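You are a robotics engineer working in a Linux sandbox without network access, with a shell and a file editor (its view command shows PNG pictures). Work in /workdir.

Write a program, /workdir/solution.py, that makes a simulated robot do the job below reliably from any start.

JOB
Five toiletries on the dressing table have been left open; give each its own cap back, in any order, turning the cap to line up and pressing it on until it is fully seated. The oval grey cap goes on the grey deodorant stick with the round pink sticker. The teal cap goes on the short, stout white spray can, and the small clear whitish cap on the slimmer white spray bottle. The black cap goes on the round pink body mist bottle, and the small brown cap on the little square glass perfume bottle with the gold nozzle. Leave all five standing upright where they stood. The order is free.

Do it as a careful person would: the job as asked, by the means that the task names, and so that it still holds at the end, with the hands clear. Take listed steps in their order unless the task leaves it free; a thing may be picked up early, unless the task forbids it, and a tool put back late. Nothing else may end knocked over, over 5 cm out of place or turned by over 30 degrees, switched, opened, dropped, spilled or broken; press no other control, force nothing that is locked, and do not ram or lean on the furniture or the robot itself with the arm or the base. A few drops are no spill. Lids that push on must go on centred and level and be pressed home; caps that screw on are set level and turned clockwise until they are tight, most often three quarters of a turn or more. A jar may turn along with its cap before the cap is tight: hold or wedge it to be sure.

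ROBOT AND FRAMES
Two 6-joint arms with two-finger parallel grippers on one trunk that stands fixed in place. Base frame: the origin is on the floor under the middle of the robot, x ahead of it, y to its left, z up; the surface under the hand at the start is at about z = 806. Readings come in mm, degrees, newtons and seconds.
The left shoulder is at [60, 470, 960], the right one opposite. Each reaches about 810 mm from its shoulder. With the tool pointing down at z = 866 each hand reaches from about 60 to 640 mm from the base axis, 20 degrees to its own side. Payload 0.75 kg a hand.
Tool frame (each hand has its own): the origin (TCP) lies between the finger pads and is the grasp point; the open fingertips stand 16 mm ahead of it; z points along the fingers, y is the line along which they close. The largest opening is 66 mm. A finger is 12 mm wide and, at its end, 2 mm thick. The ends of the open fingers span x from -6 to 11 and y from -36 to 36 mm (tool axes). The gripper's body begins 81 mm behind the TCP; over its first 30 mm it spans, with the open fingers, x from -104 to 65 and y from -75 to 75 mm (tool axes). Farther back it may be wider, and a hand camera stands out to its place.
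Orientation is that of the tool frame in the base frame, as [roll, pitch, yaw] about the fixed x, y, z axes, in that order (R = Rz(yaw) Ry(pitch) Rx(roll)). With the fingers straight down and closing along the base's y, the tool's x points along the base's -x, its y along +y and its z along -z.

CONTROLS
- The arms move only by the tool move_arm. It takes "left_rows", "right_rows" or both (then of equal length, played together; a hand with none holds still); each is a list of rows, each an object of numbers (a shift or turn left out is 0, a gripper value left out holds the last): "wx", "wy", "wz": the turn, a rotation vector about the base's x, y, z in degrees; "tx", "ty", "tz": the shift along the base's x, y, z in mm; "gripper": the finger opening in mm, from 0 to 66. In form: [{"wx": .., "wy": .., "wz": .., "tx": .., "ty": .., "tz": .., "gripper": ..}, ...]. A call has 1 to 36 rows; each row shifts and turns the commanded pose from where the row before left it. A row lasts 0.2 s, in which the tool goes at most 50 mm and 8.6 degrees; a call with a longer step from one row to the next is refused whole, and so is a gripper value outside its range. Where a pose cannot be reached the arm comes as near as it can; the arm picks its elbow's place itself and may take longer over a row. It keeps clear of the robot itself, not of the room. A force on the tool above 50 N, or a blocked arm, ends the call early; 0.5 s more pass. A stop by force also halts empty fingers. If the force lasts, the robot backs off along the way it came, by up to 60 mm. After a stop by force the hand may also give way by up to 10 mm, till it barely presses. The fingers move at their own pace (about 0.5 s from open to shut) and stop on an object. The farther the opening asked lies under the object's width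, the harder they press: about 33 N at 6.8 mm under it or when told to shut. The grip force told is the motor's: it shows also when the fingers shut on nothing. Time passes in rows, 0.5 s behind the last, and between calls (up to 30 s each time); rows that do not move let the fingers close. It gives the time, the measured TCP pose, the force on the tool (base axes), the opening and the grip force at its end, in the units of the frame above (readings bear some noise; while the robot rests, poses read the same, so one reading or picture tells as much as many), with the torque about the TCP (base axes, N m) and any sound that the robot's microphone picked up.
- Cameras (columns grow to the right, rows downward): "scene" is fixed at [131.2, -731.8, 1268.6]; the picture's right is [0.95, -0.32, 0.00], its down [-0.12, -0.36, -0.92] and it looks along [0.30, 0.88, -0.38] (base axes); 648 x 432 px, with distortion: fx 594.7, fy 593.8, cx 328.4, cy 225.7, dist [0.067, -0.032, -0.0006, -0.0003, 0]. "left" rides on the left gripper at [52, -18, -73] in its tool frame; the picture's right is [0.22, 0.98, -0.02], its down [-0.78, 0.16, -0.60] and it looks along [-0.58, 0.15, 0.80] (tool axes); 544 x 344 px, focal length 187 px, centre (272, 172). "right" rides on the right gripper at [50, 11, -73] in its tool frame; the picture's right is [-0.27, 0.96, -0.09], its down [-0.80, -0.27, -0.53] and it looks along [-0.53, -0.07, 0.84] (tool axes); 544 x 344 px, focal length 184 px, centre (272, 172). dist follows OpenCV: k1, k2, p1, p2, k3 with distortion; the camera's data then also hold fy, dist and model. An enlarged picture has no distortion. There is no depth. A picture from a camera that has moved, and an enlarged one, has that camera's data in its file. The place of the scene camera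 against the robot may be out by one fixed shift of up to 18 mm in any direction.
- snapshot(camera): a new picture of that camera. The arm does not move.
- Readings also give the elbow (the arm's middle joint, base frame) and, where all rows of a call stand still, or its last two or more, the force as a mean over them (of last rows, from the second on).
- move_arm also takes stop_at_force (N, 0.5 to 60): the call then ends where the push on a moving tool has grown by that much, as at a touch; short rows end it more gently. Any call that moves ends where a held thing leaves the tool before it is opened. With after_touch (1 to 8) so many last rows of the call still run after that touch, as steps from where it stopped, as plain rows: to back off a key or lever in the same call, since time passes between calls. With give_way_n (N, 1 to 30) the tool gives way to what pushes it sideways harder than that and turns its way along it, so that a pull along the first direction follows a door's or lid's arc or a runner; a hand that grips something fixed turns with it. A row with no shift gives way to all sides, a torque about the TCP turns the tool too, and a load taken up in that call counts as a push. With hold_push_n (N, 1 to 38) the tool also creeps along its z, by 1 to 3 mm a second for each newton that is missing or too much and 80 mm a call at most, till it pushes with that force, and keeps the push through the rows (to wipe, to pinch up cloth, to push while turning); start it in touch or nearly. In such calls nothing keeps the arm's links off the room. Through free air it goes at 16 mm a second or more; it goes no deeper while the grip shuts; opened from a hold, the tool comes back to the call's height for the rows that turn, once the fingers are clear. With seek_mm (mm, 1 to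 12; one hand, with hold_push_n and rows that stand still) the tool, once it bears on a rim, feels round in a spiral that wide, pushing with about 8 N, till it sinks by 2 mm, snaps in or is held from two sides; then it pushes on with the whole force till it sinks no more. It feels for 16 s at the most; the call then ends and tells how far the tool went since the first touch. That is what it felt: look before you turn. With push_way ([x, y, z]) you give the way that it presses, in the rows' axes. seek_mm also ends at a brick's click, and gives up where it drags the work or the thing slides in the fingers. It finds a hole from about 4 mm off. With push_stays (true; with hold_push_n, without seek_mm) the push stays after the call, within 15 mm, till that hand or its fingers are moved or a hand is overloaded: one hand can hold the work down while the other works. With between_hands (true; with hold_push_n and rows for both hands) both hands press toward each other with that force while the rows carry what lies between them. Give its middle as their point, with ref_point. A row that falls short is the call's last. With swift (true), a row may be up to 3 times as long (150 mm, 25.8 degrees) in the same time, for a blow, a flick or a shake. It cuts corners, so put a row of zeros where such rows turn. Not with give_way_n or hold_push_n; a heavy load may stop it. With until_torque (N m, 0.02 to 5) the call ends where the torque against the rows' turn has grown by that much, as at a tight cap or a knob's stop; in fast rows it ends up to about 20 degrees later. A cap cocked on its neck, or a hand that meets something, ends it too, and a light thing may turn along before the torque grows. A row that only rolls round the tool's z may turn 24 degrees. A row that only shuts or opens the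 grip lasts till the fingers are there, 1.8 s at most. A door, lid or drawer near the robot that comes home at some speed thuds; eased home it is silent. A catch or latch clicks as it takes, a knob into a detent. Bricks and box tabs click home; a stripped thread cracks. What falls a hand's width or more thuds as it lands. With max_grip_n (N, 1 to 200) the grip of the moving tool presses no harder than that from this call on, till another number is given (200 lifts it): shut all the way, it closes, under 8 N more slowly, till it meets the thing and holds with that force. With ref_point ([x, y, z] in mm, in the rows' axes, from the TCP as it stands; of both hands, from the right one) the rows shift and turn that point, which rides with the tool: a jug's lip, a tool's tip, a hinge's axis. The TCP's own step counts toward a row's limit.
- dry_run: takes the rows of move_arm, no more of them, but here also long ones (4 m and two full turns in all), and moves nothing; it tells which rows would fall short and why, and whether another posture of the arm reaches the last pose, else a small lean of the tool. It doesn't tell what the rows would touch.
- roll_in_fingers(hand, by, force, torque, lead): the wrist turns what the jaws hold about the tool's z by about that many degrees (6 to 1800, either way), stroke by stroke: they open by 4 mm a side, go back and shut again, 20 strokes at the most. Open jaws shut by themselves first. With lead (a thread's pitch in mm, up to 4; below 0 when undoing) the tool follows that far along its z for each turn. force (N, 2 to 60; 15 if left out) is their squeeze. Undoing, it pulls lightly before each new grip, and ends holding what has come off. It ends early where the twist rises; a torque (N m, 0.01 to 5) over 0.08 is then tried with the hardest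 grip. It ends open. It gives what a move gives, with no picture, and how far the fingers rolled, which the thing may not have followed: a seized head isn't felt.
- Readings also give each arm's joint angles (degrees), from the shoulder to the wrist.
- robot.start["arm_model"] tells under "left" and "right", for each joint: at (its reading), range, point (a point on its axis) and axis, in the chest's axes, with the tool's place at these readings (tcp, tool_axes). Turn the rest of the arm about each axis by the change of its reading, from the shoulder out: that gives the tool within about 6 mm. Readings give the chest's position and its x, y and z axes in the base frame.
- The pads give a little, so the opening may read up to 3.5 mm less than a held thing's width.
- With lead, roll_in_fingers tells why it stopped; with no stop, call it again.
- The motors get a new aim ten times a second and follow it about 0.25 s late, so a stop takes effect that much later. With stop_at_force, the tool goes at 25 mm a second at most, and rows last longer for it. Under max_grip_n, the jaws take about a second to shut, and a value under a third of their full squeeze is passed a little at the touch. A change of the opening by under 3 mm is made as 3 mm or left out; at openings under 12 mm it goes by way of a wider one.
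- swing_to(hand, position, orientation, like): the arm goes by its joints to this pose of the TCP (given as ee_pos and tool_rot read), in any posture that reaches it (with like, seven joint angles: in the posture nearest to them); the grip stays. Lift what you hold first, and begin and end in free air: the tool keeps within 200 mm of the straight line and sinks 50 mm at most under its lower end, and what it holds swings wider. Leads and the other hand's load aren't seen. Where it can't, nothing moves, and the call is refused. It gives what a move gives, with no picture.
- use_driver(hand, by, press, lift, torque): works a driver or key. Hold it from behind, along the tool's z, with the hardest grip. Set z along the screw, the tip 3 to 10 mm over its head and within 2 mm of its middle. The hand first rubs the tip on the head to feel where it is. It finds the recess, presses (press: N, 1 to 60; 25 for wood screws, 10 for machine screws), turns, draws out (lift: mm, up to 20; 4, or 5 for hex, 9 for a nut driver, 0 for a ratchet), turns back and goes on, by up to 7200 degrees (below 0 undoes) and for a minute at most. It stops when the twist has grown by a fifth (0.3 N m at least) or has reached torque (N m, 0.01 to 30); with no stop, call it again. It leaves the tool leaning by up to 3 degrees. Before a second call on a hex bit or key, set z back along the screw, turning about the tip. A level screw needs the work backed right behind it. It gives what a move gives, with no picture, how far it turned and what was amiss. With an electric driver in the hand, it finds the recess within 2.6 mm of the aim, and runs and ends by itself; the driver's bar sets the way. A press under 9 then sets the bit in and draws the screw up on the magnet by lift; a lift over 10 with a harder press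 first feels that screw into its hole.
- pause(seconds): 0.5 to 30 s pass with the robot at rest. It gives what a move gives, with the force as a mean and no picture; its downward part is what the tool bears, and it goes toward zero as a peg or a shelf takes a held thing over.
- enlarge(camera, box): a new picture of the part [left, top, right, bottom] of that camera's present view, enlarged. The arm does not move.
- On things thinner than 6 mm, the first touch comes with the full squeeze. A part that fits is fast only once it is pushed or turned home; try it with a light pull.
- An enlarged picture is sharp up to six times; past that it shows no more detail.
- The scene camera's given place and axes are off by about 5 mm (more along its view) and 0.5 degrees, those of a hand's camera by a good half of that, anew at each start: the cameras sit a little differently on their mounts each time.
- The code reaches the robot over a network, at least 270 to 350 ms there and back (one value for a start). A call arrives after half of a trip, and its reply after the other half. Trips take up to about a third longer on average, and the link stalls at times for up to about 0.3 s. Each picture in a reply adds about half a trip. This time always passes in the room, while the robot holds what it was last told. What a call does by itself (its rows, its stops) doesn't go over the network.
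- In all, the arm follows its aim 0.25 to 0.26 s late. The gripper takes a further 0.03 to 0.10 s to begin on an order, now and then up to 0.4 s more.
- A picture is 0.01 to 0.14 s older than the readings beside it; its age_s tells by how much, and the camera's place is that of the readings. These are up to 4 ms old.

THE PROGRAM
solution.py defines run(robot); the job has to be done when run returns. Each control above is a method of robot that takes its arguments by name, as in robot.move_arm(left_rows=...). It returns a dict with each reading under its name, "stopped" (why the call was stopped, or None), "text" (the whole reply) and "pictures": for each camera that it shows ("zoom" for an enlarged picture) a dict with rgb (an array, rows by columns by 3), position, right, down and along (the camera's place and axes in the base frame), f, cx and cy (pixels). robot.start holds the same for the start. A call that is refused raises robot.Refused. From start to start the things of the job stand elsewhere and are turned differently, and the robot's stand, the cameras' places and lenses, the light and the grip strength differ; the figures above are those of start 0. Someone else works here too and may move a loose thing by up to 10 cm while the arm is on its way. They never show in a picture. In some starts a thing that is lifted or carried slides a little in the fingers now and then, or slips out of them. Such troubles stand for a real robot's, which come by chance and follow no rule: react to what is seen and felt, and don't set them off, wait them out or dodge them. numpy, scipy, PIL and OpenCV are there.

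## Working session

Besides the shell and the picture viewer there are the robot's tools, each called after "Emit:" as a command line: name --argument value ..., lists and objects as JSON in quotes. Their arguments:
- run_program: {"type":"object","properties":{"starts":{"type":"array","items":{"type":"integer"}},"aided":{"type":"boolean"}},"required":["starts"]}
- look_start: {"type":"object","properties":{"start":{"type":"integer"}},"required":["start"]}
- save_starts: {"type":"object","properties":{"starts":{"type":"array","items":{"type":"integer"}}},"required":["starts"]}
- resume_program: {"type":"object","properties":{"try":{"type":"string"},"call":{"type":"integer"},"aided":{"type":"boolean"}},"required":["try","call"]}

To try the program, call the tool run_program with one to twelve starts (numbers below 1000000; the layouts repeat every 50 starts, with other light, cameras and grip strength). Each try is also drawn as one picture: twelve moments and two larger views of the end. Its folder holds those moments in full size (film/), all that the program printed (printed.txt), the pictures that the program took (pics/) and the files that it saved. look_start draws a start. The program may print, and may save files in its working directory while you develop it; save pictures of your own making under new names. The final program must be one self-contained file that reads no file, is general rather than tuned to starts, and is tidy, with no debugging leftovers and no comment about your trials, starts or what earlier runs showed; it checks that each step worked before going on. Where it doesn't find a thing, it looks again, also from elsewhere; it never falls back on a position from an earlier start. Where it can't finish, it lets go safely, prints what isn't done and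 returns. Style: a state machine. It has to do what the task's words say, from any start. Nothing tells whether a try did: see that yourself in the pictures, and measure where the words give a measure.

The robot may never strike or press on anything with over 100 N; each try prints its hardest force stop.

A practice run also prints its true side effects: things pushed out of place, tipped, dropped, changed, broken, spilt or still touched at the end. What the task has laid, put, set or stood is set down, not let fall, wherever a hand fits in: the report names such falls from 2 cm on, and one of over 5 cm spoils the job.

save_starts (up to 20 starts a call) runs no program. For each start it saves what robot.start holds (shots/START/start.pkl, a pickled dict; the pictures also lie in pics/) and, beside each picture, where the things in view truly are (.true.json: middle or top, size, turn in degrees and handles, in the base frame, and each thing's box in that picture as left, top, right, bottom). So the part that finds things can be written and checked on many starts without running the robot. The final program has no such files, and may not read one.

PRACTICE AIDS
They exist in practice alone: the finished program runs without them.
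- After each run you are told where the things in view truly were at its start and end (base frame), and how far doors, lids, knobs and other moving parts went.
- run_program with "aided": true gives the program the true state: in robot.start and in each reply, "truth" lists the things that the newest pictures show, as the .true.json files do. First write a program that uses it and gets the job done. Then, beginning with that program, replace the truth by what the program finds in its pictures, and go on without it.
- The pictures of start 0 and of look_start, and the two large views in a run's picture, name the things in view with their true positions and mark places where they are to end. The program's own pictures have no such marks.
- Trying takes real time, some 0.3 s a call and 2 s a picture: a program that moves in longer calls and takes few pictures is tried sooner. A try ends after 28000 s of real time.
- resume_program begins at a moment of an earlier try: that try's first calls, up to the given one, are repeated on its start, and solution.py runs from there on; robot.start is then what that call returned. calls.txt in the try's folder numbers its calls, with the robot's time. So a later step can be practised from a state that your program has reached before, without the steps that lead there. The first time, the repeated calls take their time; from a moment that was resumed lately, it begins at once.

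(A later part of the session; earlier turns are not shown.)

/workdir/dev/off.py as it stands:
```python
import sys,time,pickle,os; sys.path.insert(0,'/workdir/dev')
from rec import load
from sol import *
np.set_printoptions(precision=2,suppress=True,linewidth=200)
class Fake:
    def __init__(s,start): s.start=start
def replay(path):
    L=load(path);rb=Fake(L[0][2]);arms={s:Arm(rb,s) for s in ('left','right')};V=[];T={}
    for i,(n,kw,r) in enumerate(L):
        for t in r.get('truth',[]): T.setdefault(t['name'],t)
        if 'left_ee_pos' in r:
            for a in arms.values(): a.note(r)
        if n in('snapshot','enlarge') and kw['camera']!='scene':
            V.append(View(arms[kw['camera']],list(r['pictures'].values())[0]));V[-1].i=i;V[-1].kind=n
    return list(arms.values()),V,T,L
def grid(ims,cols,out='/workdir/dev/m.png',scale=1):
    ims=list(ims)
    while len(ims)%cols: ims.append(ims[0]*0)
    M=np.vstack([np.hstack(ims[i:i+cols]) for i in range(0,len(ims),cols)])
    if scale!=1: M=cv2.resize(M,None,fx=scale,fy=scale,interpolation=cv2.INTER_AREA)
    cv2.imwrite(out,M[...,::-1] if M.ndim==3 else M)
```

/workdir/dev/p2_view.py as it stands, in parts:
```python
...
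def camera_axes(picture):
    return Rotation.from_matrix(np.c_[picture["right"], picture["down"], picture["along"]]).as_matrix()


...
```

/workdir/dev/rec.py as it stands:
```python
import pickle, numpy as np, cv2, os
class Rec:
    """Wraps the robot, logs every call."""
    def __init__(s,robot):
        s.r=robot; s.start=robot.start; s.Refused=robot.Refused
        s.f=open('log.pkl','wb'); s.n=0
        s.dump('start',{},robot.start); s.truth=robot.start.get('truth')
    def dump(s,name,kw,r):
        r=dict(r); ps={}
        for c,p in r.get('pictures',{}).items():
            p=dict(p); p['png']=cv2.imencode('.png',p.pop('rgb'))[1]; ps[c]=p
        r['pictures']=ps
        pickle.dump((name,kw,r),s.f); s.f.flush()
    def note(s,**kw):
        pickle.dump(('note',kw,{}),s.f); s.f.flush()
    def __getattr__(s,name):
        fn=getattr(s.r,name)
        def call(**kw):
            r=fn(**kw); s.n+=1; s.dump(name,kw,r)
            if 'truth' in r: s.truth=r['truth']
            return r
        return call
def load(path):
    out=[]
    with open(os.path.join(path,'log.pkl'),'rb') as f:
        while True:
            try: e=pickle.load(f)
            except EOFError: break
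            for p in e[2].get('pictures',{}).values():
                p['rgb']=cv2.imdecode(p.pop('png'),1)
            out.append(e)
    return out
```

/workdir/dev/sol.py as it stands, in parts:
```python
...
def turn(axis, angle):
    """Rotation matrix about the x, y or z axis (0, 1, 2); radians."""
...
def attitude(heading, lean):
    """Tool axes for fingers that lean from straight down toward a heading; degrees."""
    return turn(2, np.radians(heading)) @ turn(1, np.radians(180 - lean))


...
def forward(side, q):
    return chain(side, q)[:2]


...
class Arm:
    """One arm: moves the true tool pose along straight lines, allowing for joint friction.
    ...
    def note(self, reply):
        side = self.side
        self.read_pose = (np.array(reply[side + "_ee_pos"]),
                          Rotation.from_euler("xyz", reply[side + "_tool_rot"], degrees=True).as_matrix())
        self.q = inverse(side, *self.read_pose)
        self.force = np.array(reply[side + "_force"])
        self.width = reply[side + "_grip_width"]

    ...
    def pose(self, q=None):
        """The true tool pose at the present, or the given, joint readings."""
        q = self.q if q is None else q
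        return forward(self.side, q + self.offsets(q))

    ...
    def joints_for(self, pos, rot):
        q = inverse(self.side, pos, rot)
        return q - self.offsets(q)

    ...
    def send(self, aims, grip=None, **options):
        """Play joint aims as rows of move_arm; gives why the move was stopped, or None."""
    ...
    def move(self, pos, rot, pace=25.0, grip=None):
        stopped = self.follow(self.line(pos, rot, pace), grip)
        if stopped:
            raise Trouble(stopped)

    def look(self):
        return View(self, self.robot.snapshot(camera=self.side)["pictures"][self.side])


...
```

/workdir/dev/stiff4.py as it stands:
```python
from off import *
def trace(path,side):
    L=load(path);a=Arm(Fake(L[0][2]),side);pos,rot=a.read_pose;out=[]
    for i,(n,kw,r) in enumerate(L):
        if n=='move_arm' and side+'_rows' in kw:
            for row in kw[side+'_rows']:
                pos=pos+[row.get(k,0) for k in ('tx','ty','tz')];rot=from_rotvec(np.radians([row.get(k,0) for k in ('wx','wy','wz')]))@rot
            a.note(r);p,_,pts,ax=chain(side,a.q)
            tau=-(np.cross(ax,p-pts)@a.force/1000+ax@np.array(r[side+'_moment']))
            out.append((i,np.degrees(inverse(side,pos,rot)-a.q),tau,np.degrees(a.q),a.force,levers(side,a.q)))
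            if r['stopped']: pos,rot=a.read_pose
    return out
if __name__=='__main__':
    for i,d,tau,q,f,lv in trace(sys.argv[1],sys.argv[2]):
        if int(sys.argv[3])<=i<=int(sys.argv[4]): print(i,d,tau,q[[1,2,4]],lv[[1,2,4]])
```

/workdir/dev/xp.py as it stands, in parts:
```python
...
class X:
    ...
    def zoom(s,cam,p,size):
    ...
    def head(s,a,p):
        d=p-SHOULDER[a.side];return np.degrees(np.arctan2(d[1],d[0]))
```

```bash
cd /workdir && cat > dev/t5.py <<'E'
from stiff4 import *
path='runs/011_start4';L=load(path)
N=[(i,kw) for i,(n,kw,r) in enumerate(L) if n=='note']
for (i0,k),(i1,_) in zip(N[::2],N[1::2]):
    tr=[t for t in trace(path,k['side']) if i0-2<t[0]<i1]
    P=np.array([forward(k['side'],np.radians(t[3]))[0] for t in tr]);h=np.radians(tr[0][3][0]);P=(P-P[0])@turn(2,h)
    print(k,tr[0][3]);print(' rad',P[:,0]);print(' tan',P[:,1]);print(' dz',np.diff(P[:,2]))
    D=np.array([t[1] for t in tr])
    if k['mode']==0: print(D.T[[1,2,4]]); print(np.diff([t[3] for t in tr],axis=0).T)
    print(' fz',np.array([t[4][2] for t in tr]))
E
python3 dev/t5.py
```

```text
{'mode': 0, 'side': 'right'} [47.31 13.38 90.83 -2.57 61.79  3.46]
 rad [ 0.   -0.69 -0.62 -0.53 -1.67 -1.79 -2.5  -2.41 -1.92 -2.91 -2.92 -2.35 -2.06 -2.76 -2.98 -2.49 -2.06 -2.92 -2.7  -2.21 -2.07 -2.42 -1.78]
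 tan [0.   0.45 0.52 1.01 0.78 1.2  1.09 1.58 1.49 1.53 1.39 1.51 1.64 1.67 1.61 1.37 1.5  1.39 1.45 1.36 1.36 1.3  1.49]
 dz [-3.  -0.7 -2.1 -2.9 -1.4 -2.4 -1.5 -1.5 -2.9 -1.5 -2.8 -1.3 -2.1 -2.4 -1.6 -2.  -2.6 -1.5 -2.2 -1.4 -1.9 -2.6]
[[ 0.07  0.09  0.21  0.19  0.36  0.48  0.59  0.55  0.56  0.63  0.73  0.58  0.58  0.71  0.67  0.67  0.6   0.67  0.67  0.57  0.65  0.67  0.58]
 [ 1.23  1.01  1.09  1.09  0.67  0.6   0.36  0.53  0.61  0.34  0.29  0.34  0.49  0.28  0.27  0.33  0.44  0.24  0.34  0.44  0.43  0.44  0.44]
 [-0.9  -0.82 -0.92 -0.91 -0.65 -0.61 -0.48 -0.71 -0.7  -0.6  -0.54 -0.44 -0.59 -0.5  -0.56 -0.52 -0.55 -0.52 -0.62 -0.62 -0.59 -0.72 -0.53]]
[[ 0.11  0.01  0.07 -0.03  0.06 -0.02  0.07 -0.01  0.   -0.02  0.02  0.02 -0.01 -0.01 -0.03  0.02 -0.02  0.01 -0.01  0.   -0.01  0.03]
 [ 0.08 -0.01  0.12 -0.06 -0.01 -0.    0.16  0.12  0.04  0.03  0.27  0.13 -0.    0.17  0.13  0.2   0.07  0.14  0.23  0.07  0.12  0.24]
 [ 0.47  0.17  0.24  0.66  0.3   0.48  0.06  0.15  0.5   0.27  0.17  0.07  0.42  0.23  0.15  0.11  0.4   0.1   0.1   0.21  0.19  0.19]
 [-0.15 -0.01 -0.03 -0.01 -0.03 -0.01 -0.02 -0.01 -0.01 -0.01 -0.02 -0.01  0.02 -0.   -0.01 -0.02 -0.   -0.01 -0.01 -0.02  0.   -0.03]
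 [-0.43 -0.26 -0.36 -0.6  -0.39 -0.48 -0.11 -0.36 -0.44 -0.4  -0.44 -0.2  -0.43 -0.29 -0.38 -0.31 -0.38 -0.24 -0.34 -0.37 -0.21 -0.53]
 [ 0.19  0.03  0.09 -0.    0.09  0.01  0.08  0.01  0.03  0.01  0.04  0.03 -0.1   0.   -0.01  0.04  0.    0.02  0.01  0.03  0.    0.07]]
 fz [7.  6.9 7.2 7.2 7.4 7.9 7.  7.3 8.1 7.2 7.4 6.1 6.8 6.6 7.  8.3 8.  6.6 7.5 7.5 7.2 6.2 7.2]
{'mode': 1, 'side': 'right'} [47.53 12.85 91.28 -2.83 61.8   4.08]
 rad [ 0.   -0.23 -0.14  0.23  0.52  0.95  0.1  -0.47  0.25  0.03  1.09  0.39  0.18  0.17  0.66  0.03 -0.04 -0.2   0.03  0.17  0.67 -0.26  0.81]
 tan [0.   1.28 1.63 1.97 2.24 2.36 2.26 2.14 2.4  2.19 2.22 2.39 2.47 2.19 2.24 2.19 2.27 1.99 2.19 2.19 2.38 2.21 2.23]
 dz [-3.1 -1.6 -0.8 -1.8 -2.9 -2.2 -2.  -2.1 -1.4 -1.4 -2.9 -1.4 -2.3 -1.6 -3.  -2.1 -1.5 -1.7 -2.2 -1.3 -2.4 -2.4]
 fz [6.9 7.7 7.3 7.1 7.3 6.6 7.2 6.9 6.3 5.2 7.2 6.7 7.6 7.1 7.2 7.2 7.  7.8 6.5 6.4 7.  6.4 7.7]
{'mode': 2, 'side': 'right'} [47.39 13.24 90.67 -2.65 62.21  3.85]
 rad [ 0.   -0.43 -0.51 -1.01 -0.3  -0.16 -1.07 -1.   -0.73 -1.   -0.79 -0.15 -0.43 -0.29 -1.57 -1.28 -1.13 -0.63 -0.71 -0.21 -0.35 -1.27 -1.06]
 tan [ 0.   -0.12 -0.33 -0.38 -0.41 -0.42 -0.17 -0.24 -0.54 -0.24 -0.32 -0.14 -0.12 -0.13 -0.22 -0.09  0.05  0.1  -0.11  0.08  0.09  0.19  0.11]
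 dz [-2.2 -1.4 -2.1 -2.8 -1.7 -2.7 -1.3 -1.9 -2.1 -1.1 -1.8 -2.4 -2.3 -2.3 -1.3 -2.3 -1.6 -1.9 -2.  -2.1 -2.4 -2.3]
 fz [7.6 6.5 7.4 7.1 7.2 8.1 7.5 6.8 7.5 6.9 7.4 7.4 6.8 7.  6.7 6.2 7.2 6.5 6.9 6.4 7.  7.3 7.4]
{'mode': 0, 'side': 'left'} [-27.91  -6.85 114.85   0.14  72.9    2.25]
 rad [ 0.    0.18 -0.62 -1.16 -0.94 -0.49 -0.17 -0.17 -0.75 -0.17 -0.84 -0.4  -0.35 -0.82 -0.58 -0.5  -0.99 -0.36 -0.09  0.08 -0.77 -0.49 -0.27]
 tan [ 0.    0.09 -0.1   0.06  0.07 -0.15 -0.54 -0.54 -0.51 -0.54 -0.56 -0.32 -0.41  0.47  0.03  0.3   0.16  0.26  0.18  0.27  0.38  0.08  0.08]
 dz [-2.1 -2.  -1.2 -0.1 -3.1 -3.1 -2.  -2.2 -1.3 -1.8 -3.1 -2.5 -1.9 -1.1 -1.9 -2.2 -1.6 -2.  -2.  -2.3 -1.8 -2.1]
[[ 0.97  0.94  1.16  1.26  1.41  1.27  1.15  1.16  1.26  1.21  1.36  1.2   1.17  1.2   1.24  1.3   1.38  1.31  1.27  1.25  1.39  1.37  1.33]
 [ 0.36  0.37  0.13  0.19  0.41  0.34  0.25  0.25  0.09  0.29  0.17  0.11  0.05  0.03  0.18  0.13 -0.01  0.16  0.2   0.23  0.01  0.08  0.1 ]
 [-0.94 -0.92 -0.81 -1.06 -1.33 -1.12 -0.91 -0.91 -0.86 -1.01 -1.04 -0.82 -0.73 -0.84 -1.02 -0.94 -0.89 -0.98 -0.98 -0.99 -0.91 -0.95 -0.94]]
[[ 0.02 -0.03  0.03  0.   -0.04 -0.07  0.    0.01 -0.01 -0.    0.04 -0.02  0.16 -0.08  0.05 -0.03  0.02 -0.02  0.02  0.02 -0.06  0.  ]
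 [ 0.16 -0.09  0.04 -0.02  0.28  0.26  0.14  0.05  0.2   0.01  0.31  0.2   0.12  0.13  0.1   0.09  0.24  0.21  0.2   0.04  0.21  0.22]
 [ 0.25  0.5   0.2   0.04  0.32  0.34  0.26  0.4   0.05  0.36  0.3   0.3   0.26  0.09  0.28  0.36  0.06  0.18  0.2   0.44  0.15  0.19]
 [ 0.   -0.    0.   -0.   -0.   -0.    0.    0.    0.    0.    0.    0.    0.01 -0.   -0.    0.    0.    0.    0.    0.   -0.    0.  ]
 [-0.41 -0.51 -0.14 -0.12 -0.6  -0.61 -0.39 -0.45 -0.25 -0.37 -0.61 -0.5  -0.28 -0.21 -0.48 -0.45 -0.31 -0.39 -0.4  -0.48 -0.35 -0.41]
 [ 0.02 -0.03  0.03  0.   -0.04 -0.07 -0.    0.   -0.01 -0.    0.04 -0.02  0.06 -0.08  0.05 -0.03  0.02 -0.02  0.02  0.02 -0.06 -0.  ]]
 fz [6.3 7.2 5.8 6.3 6.1 6.4 6.7 6.6 6.6 6.5 5.7 6.3 6.9 6.7 5.9 6.  6.1 7.  6.1 6.3 6.2 6.7 5.3]
{'mode': 1, 'side': 'left'} [-27.95  -7.01 114.82   0.97  72.96   1.47]
 rad [ 0.    0.22  0.81  0.36  0.5  -0.27 -0.12  0.5   0.19  0.72  0.09  0.46  0.05  0.64  1.    0.06  0.24  0.86  0.02  0.03 -0.24  0.34  0.56]
 tan [ 0.    0.01 -0.03 -0.26 -0.3  -0.14 -0.41 -0.52 -0.35 -0.07 -0.18 -0.44 -0.31 -0.57 -0.6  -0.54 -0.67 -0.56 -0.89 -1.12 -1.26 -1.07 -0.84]
 dz [-1.8 -2.1 -1.5 -3.2 -2.5 -1.  -2.5 -1.7 -1.8 -2.1 -2.2 -1.3 -2.1 -1.8 -2.5 -2.5 -1.2 -1.9 -2.9 -2.5 -1.3 -1.5]
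 fz [5.8 6.8 6.  6.2 6.7 7.  5.6 7.  6.7 6.6 5.5 6.2 5.8 6.3 7.1 5.6 6.4 6.4 6.8 6.2 5.9 6.3 6.3]
{'mode': 2, 'side': 'left'} [-28.22  -7.46 115.28   0.65  72.76   1.39]
 rad [0.   0.35 0.88 1.62 1.85 0.82 1.58 1.84 1.21 1.48 2.07 1.93 1.48 1.8  0.9  1.08 0.64 1.71 1.8  1.62 1.58 1.53 2.2 ]
 tan [ 0.    0.41  0.47 -0.49 -0.71 -0.47 -0.4  -0.04 -0.14 -0.23 -0.25 -0.21 -0.23 -0.4  -0.2  -0.33 -0.34 -0.22 -0.4  -0.27 -0.4  -0.31 -0.29]
 dz [-1.7 -2.3 -2.  -2.1 -2.3 -1.9 -1.2 -1.8 -1.8 -2.4 -1.9 -2.5 -1.5 -2.6 -2.3 -1.8 -2.2 -1.7 -1.2 -2.7 -1.5 -2.5]
 fz [6.2 6.5 6.2 6.3 6.4 6.9 6.6 6.3 6.5 5.9 6.2 6.1 7.1 6.6 6.9 6.2 6.4 5.1 5.9 6.1 5.5 6.7 6.8]
```

```bash
cd /workdir && cat > solution.py <<'E'
import sys; sys.path.insert(0,'/workdir/dev')
from xp import *
def run(robot):
    x=X(robot);z0=x.z0
    side='right';a=x.arms[side];p=np.array([380,-130,z0+250.]);R=attitude(x.head(a,p),15)
    p2=np.array([330,-280,z0+300.]);R2=attitude(x.head(a,p2),15)
    q1,q2=a.joints_for(p,R),a.joints_for(p2,R2);q0=a.joints_for(p+[0,0,30],R)
    def seg(u,v,n): return [u+(v-u)*s for s in (1-np.cos(np.linspace(0,np.pi,n+1)[1:]))/2]
    a.move(p,R);a.send([q1])
    def err(): return (a.pose()[0]-p)@turn(2,q1[0])
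    for mode in range(12):
        a.send(seg(q1,q2,8));a.send(seg(q2,q0,[8,8,8,26][mode%4])+seg(q0,q1,6))
        E=[np.r_[err(),np.degrees(a.q-q1)]]
        for k in range(7):
            rows=[[{'tz':0.}]*4,[{'tz':-.02}]*4,[{'tz':-.1}]*4,[{'tz':-.1}]*4][mode%4]
            r=x.r.move_arm(**{side+'_rows':rows});a.note(r)
            a.aim=(a.aim[0]+[0,0,sum(w['tz'] for w in rows)],a.aim[1]);E.append(np.r_[err(),np.degrees(a.q-q1)])
        E=np.array(E);print(mode%4,E[:,0],E[:,1],E[:,2]);print('      ',E[0,3:],E[-1,3:])
E
```

```text
(no output)
```

Emit:
run_program --starts '[4]' --aided true

```text
start 4: the program ran to its end; ended at 225 s after 110 calls; force stops 0; side effects: none; picture: runs/012_start4/film.png
truly, at the start (base frame, mm): deodorant stick middle [364.0, 179.0, 772.0], turned -111.0 degrees; dry shampoo can middle [474.0, 179.0, 767.0], turned 18.0 degrees; small face mist middle [460.0, -55.0, 770.0], turned -70.0 degrees; pink body mist middle [410.0, -130.0, 772.0], turned -143.0 degrees; square perfume bottle middle [472.0, -255.0, 760.0], turned 92.0 degrees; pink body mist spray button middle [410.0, -130.0, 826.0], slid to -0.0 (shut 0.0, open 4.0); small face mist spray button middle [460.0, -55.0, 823.0], slid to -0.0 (shut 0.0, open 4.0); setting spray cap middle [551.0, -243.0, 924.0], turned -133.0 degrees; square perfume bottle cap middle [293.0, -117.0, 740.0], turned -99.0 degrees; square perfume bottle spray button middle [472.0, -255.0, 802.0], slid to -0.0 (shut 0.0, open 4.0); pink body mist cap middle [305.0, -38.0, 742.0], turned -126.0 degrees; setting spray middle [551.0, -243.0, 869.0], turned -133.0 degrees; powder jar lid middle [569.0, -180.0, 846.0], turned -73.0 degrees; roll-on cap middle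 [534.0, -80.0, 807.0], turned -146.0 degrees; green mousse can cap middle [564.0, 142.0, 927.0], turned -135.0 degrees; deodorant spray button middle [586.0, -62.0, 898.0], slid to -0.0 (shut 0.0, open 3.0)
truly, at the end (base frame, mm): deodorant stick middle [364.0, 179.0, 772.0], turned -111.0 degrees; dry shampoo can middle [474.0, 179.0, 767.0], turned 18.0 degrees; small face mist middle [460.0, -55.0, 770.0], turned -70.0 degrees; pink body mist middle [410.0, -130.0, 772.0], turned -143.0 degrees; square perfume bottle middle [472.0, -255.0, 760.0], turned 92.0 degrees; pink body mist spray button middle [410.0, -130.0, 826.0], slid to -0.0 (shut 0.0, open 4.0); small face mist spray button middle [460.0, -55.0, 823.0], slid to -0.0 (shut 0.0, open 4.0); setting spray cap middle [551.0, -243.0, 924.0], turned -133.0 degrees; deodorant spray button middle [586.0, -62.0, 898.0], slid to -0.0 (shut 0.0, open 3.0); powder jar lid middle [569.0, -180.0, 846.0], turned -73.0 degrees; square perfume bottle spray button middle [472.0, -255.0, 802.0], slid to -0.0 (shut 0.0, open 4.0); setting spray middle [551.0, -243.0, 869.0], turned -133.0 degrees; roll-on cap middle [534.0, -80.0, 807.0], turned -146.0 degrees; powder jar middle [569.0, -180.0, 833.0], turned -73.0 degrees; square perfume bottle cap middle [293.0, -117.0, 740.0], turned -99.0 degrees; pink body mist cap middle [305.0, -38.0, 742.0], turned -126.0 degrees
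truly, parts that move: pink body mist spray button slides from 0 (shut) to 4 (open) mm: -0 at the start, -0 to -0 on the way, -0 at the end; small face mist spray button slides from 0 (shut) to 4 (open) mm: -0 at the start, -0 to -0 on the way, -0 at the end; square perfume bottle spray button slides from 0 (shut) to 4 (open) mm: -0 at the start, -0 to -0 on the way, -0 at the end; deodorant spray button slides from 0 (shut) to 3 (open) mm: -0 at the start, -0 to -0 on the way, -0 at the end; curler handle turns from 0 (shut) to 15 (open) degrees: -0 at the start, -0 to -0 on the way, -0 at the end; long sectioning clip jaw turns from -24 (shut) to 28 (open) degrees: -12.6 at the start, -12.6 to -12.6 on the way, -12.6 at the end
```

```bash
cd /workdir && cat runs/012_start4/out.txt
```

```text
0 [-0.01 -0.01 -0.01 -0.01 -0.01 -0.01 -0.01 -0.01] [-0.15 -0.15 -0.15 -0.15 -0.15 -0.15 -0.15 -0.15] [7.52 7.52 7.52 7.52 7.52 7.52 7.52 7.42]
       [-0.37 -0.64 -0.47  0.94  0.57 -0.66] [-0.37 -0.63 -0.45  0.94  0.56 -0.66]
1 [-0.09  0.05  0.05  0.05  0.05  0.05  0.05  0.05] [-0.5  -0.51 -0.51 -0.51 -0.51 -0.51 -0.51 -0.51] [6.72 6.52 6.52 6.52 6.52 6.52 6.52 6.42]
       [-0.42 -0.56 -0.44  0.96  0.56 -0.72] [-0.42 -0.52 -0.43  0.96  0.52 -0.72]
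2 [ 0.36  0.37  0.52 -0.12 -0.33 -0.05  0.3   0.38] [-0.08  0.2   0.19  0.14  0.07  0.05 -0.05  0.02] [6.63 6.53 6.23 4.93 4.13 4.23 4.13 3.83]
       [-0.42 -0.36 -0.74  1.08  0.86 -0.78] [-0.41 -0.24 -0.36  1.1   0.36 -0.87]
3 [ 1.08 -0.25 -0.25  0.04  0.04 -0.03  0.25  0.25] [-0.1  -0.12 -0.12  0.    0.   -0.07 -0.24 -0.24] [7.96 5.15 5.15 4.04 3.94 3.94 3.25 2.84]
       [-0.49 -0.29 -1.09  1.28  1.13 -1.14] [-0.51 -0.05 -0.48  1.29  0.58 -1.15]
0 [1.09 1.16 1.16 1.16 1.16 1.16 1.16 1.16] [0.32 0.25 0.25 0.25 0.25 0.25 0.25 0.24] [7.54 7.44 7.44 7.44 7.44 7.44 7.44 7.34]
       [-0.4  -0.27 -1.04  1.17  1.07 -1.1 ] [-0.41 -0.25 -1.03  1.17  1.03 -1.11]
1 [1.02 1.02 1.02 1.02 1.02 1.02 1.02 1.02] [0.56 0.56 0.56 0.56 0.55 0.55 0.55 0.55] [7.33 7.23 7.23 7.23 7.13 7.13 7.13 7.13]
       [-0.36 -0.15 -1.2   1.14  1.31 -0.96] [-0.36 -0.15 -1.18  1.14  1.28 -0.95]
2 [-0.28 -0.27  0.05  0.05  0.25  0.25  0.25  0.33] [-0.24  0.04  0.86  0.87  0.49  0.49  0.49  0.67] [7.23 6.73 5.22 5.12 4.52 4.52 4.52 3.42]
       [-0.46 -0.45 -0.75  1.13  1.05 -0.94] [-0.32 -0.17 -0.39  1.08  0.43 -0.77]
3 [1.6  0.39 0.74 0.74 0.94 1.15 0.1  0.17] [0.96 1.72 1.62 1.62 1.24 1.15 1.14 1.06] [8.34 6.07 6.07 6.07 5.57 5.17 3.46 3.46]
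       [-0.31 -0.14 -1.4   1.15  1.4  -0.63] [-0.41 -0.05 -0.63  1.43  0.81 -1.32]
0 [1.32 1.32 1.32 1.32 1.32 1.32 1.32 1.32] [0.98 0.98 0.98 0.98 0.98 0.98 0.98 0.98] [8.84 8.14 8.14 8.14 8.14 8.14 8.14 8.14]
       [-0.31 -0.22 -1.38  1.15  1.46 -1.02] [-0.33 -0.13 -1.39  1.19  1.47 -1.14]
1 [2.08 2.08 2.08 2.08 2.08 2.08 2.08 2.08] [0.43 0.57 0.57 0.57 0.57 0.57 0.57 0.57] [7.33 6.93 6.93 6.93 6.93 6.93 6.83 6.83]
       [-0.36  0.04 -1.49  1.11  1.4  -0.85] [-0.34  0.07 -1.42  1.11  1.31 -0.83]
2 [0.85 0.59 0.59 0.87 0.87 1.01 1.01 1.64] [1.5  1.78 1.78 1.76 1.76 1.46 1.46 1.2 ] [8.05 6.85 6.85 6.55 6.55 5.45 5.45 4.75]
       [-0.29 -0.22 -1.25  1.26  1.42 -1.05] [-0.34  0.06 -1.    1.29  0.89 -1.19]
3 [1.27 1.2  1.56 1.55 1.55 1.14 1.28 1.28] [1.19 1.12 1.16 1.01 1.01 1.02 1.01 1.01] [7.25 7.05 6.85 6.35 6.35 4.65 4.65 4.65]
       [-0.35 -0.05 -1.35  1.31  1.45 -0.83] [-0.37  0.06 -1.    1.31  0.99 -0.84]
```

```bash
cd /workdir
cat > solution.py <<'E'
import sys; sys.path.insert(0,'/workdir/dev')
from xp import *
def run(robot):
    x=X.__new__(X);x.r=Rec(robot);x.arms={k:Arm(x.r,k) for k in ('left','right')};a=x.arms['right']
    p=np.array([290,-200,1090.]);d=p-robot.start['pictures']['scene']['position'];h=np.degrees(np.arctan2(d[1],d[0]))
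    for hd,w in ((h-90,66),(h,66),(h,30),(h+90,30),(h+90,0)):
        a.move(p,attitude(hd,0),grip=w);x.zoom('scene',p+[0,0,110],300)
    a.move(p+[0,0,60],attitude(h,25),grip=0);x.zoom('scene',p+[0,0,150],300)
    for a in x.arms.values():
        for w in (0,20,40,55,66):
            a.note(x.r.move_arm(**{a.side+'_rows':[{'gripper':w}]}));a.look();x.zoom(a.side,a.pose()[0],80)
E
```

```text
(no output)
```

Emit:
run_program --starts '[0]' --aided true

```text
start 0: the program ran to its end; ended at 45 s after 42 calls; force stops 0; side effects: none; picture: runs/013_start0/film.png
truly, at the start (base frame, mm): deodorant stick middle [512.0, 294.0, 855.0], turned 144.0 degrees; dry shampoo can middle [467.0, 151.0, 851.0], turned 58.0 degrees; small face mist middle [366.0, 58.0, 853.0], turned 0.0 degrees; pink body mist middle [503.0, -70.0, 855.0], turned -138.0 degrees; square perfume bottle middle [490.0, -294.0, 845.0], turned 83.0 degrees; pink body mist cap middle [347.0, -113.0, 823.0], turned -64.0 degrees; small face mist spray button middle [366.0, 58.0, 908.0], slid to -0.0 (shut 0.0, open 4.0); square perfume bottle cap middle [324.0, -208.0, 821.0], turned -92.0 degrees; small face mist cap middle [347.0, -1.0, 821.0], turned -56.0 degrees; pink body mist spray button middle [503.0, -70.0, 912.0], slid to -0.0 (shut 0.0, open 4.0); square perfume bottle spray button middle [490.0, -294.0, 893.0], slid to -0.0 (shut 0.0, open 4.0); dry shampoo can cap middle [356.0, 121.0, 824.0], turned -59.0 degrees; roll-on cap middle [582.0, -175.0, 893.0], turned -68.0 degrees; deodorant spray button middle [626.0, -127.0, 993.0], slid to -0.0 (shut 0.0, open 3.0); dry shampoo can spray button middle [467.0, 151.0, 905.0], slid to -0.0 (shut 0.0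, open 4.0); roll-on deodorant middle [582.0, -175.0, 855.0], turned -68.0 degrees
truly, at the end (base frame, mm): deodorant stick middle [512.0, 294.0, 855.0], turned 144.0 degrees; dry shampoo can middle [467.0, 151.0, 851.0], turned 58.0 degrees; small face mist middle [366.0, 58.0, 853.0], turned 0.0 degrees; pink body mist middle [503.0, -70.0, 855.0], turned -138.0 degrees; square perfume bottle middle [490.0, -294.0, 845.0], turned 83.0 degrees; square perfume bottle cap middle [324.0, -208.0, 821.0], turned -92.0 degrees; square perfume bottle spray button middle [490.0, -294.0, 893.0], slid to -0.0 (shut 0.0, open 4.0); pink body mist cap middle [347.0, -113.0, 823.0], turned -64.0 degrees; pink body mist spray button middle [503.0, -70.0, 912.0], slid to -0.0 (shut 0.0, open 4.0); small face mist spray button middle [366.0, 58.0, 908.0], slid to -0.0 (shut 0.0, open 4.0); setting spray cap middle [612.0, -341.0, 1042.0], turned -134.0 degrees; deodorant spray button middle [626.0, -127.0, 993.0], slid to -0.0 (shut 0.0, open 3.0); small face mist cap middle [347.0, -1.0, 821.0], turned -56.0 degrees; roll-on cap middle [582.0, -175.0, 893.0], turned -68.0 degrees; setting spray middle [612.0, -341.0, 971.0], turned -134.0 degrees; powder jar lid middle [629.0, -277.0, 937.0], turned -92.0 degrees
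truly, parts that move: small face mist spray button slides from 0 (shut) to 4 (open) mm: -0 at the start, -0 to -0 on the way, -0 at the end; pink body mist spray button slides from 0 (shut) to 4 (open) mm: -0 at the start, -0 to -0 on the way, -0 at the end; square perfume bottle spray button slides from 0 (shut) to 4 (open) mm: -0 at the start, -0 to -0 on the way, -0 at the end; deodorant spray button slides from 0 (shut) to 3 (open) mm: -0 at the start, -0 to -0 on the way, -0 at the end; dry shampoo can spray button slides from 0 (shut) to 4 (open) mm: -0 at the start, -0 to -0 on the way, -0 at the end
```

```bash
cd /workdir && cat > dev/t6.py <<'E'
from off import *
L=load('runs/013_start0');a=Arm(Fake(L[0][2]),'right');ims=[]
for n,kw,r in L:
    if 'right_ee_pos' in r: a.note(r)
    if n=='enlarge' and kw['camera']=='scene':
        c=r['pictures']['zoom'];p,R=a.pose();k=len(ims)
        ax=R[:,[0,1,1,0,0,1][k]]
        u,z=np.meshgrid(np.arange(-150,150,.5),np.arange(-280,40,.5))
        P=p+u[...,None]*ax+z[...,None]*R[:,2];l=(P-c['position'])@camera_axes(c)
        m=(l[...,:2]/l[...,2:]*c['f']+[c['cx'],c['cy']]).astype(np.float32)
        im=cv2.remap(c['rgb'],m,None,cv2.INTER_LINEAR);im=(255*(im/255)**.55).astype(np.uint8)
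        for g in range(-140,150,20):
            for h in range(-260,40,20): cv2.circle(im,(2*(g+150),2*(h+280)),1+(g%100==0 and h%100==0)*2,(255,0,0),-1)
        ims.append(im)
grid(ims,3)
E
python3 dev/t6.py
```

```text
(no output)
```

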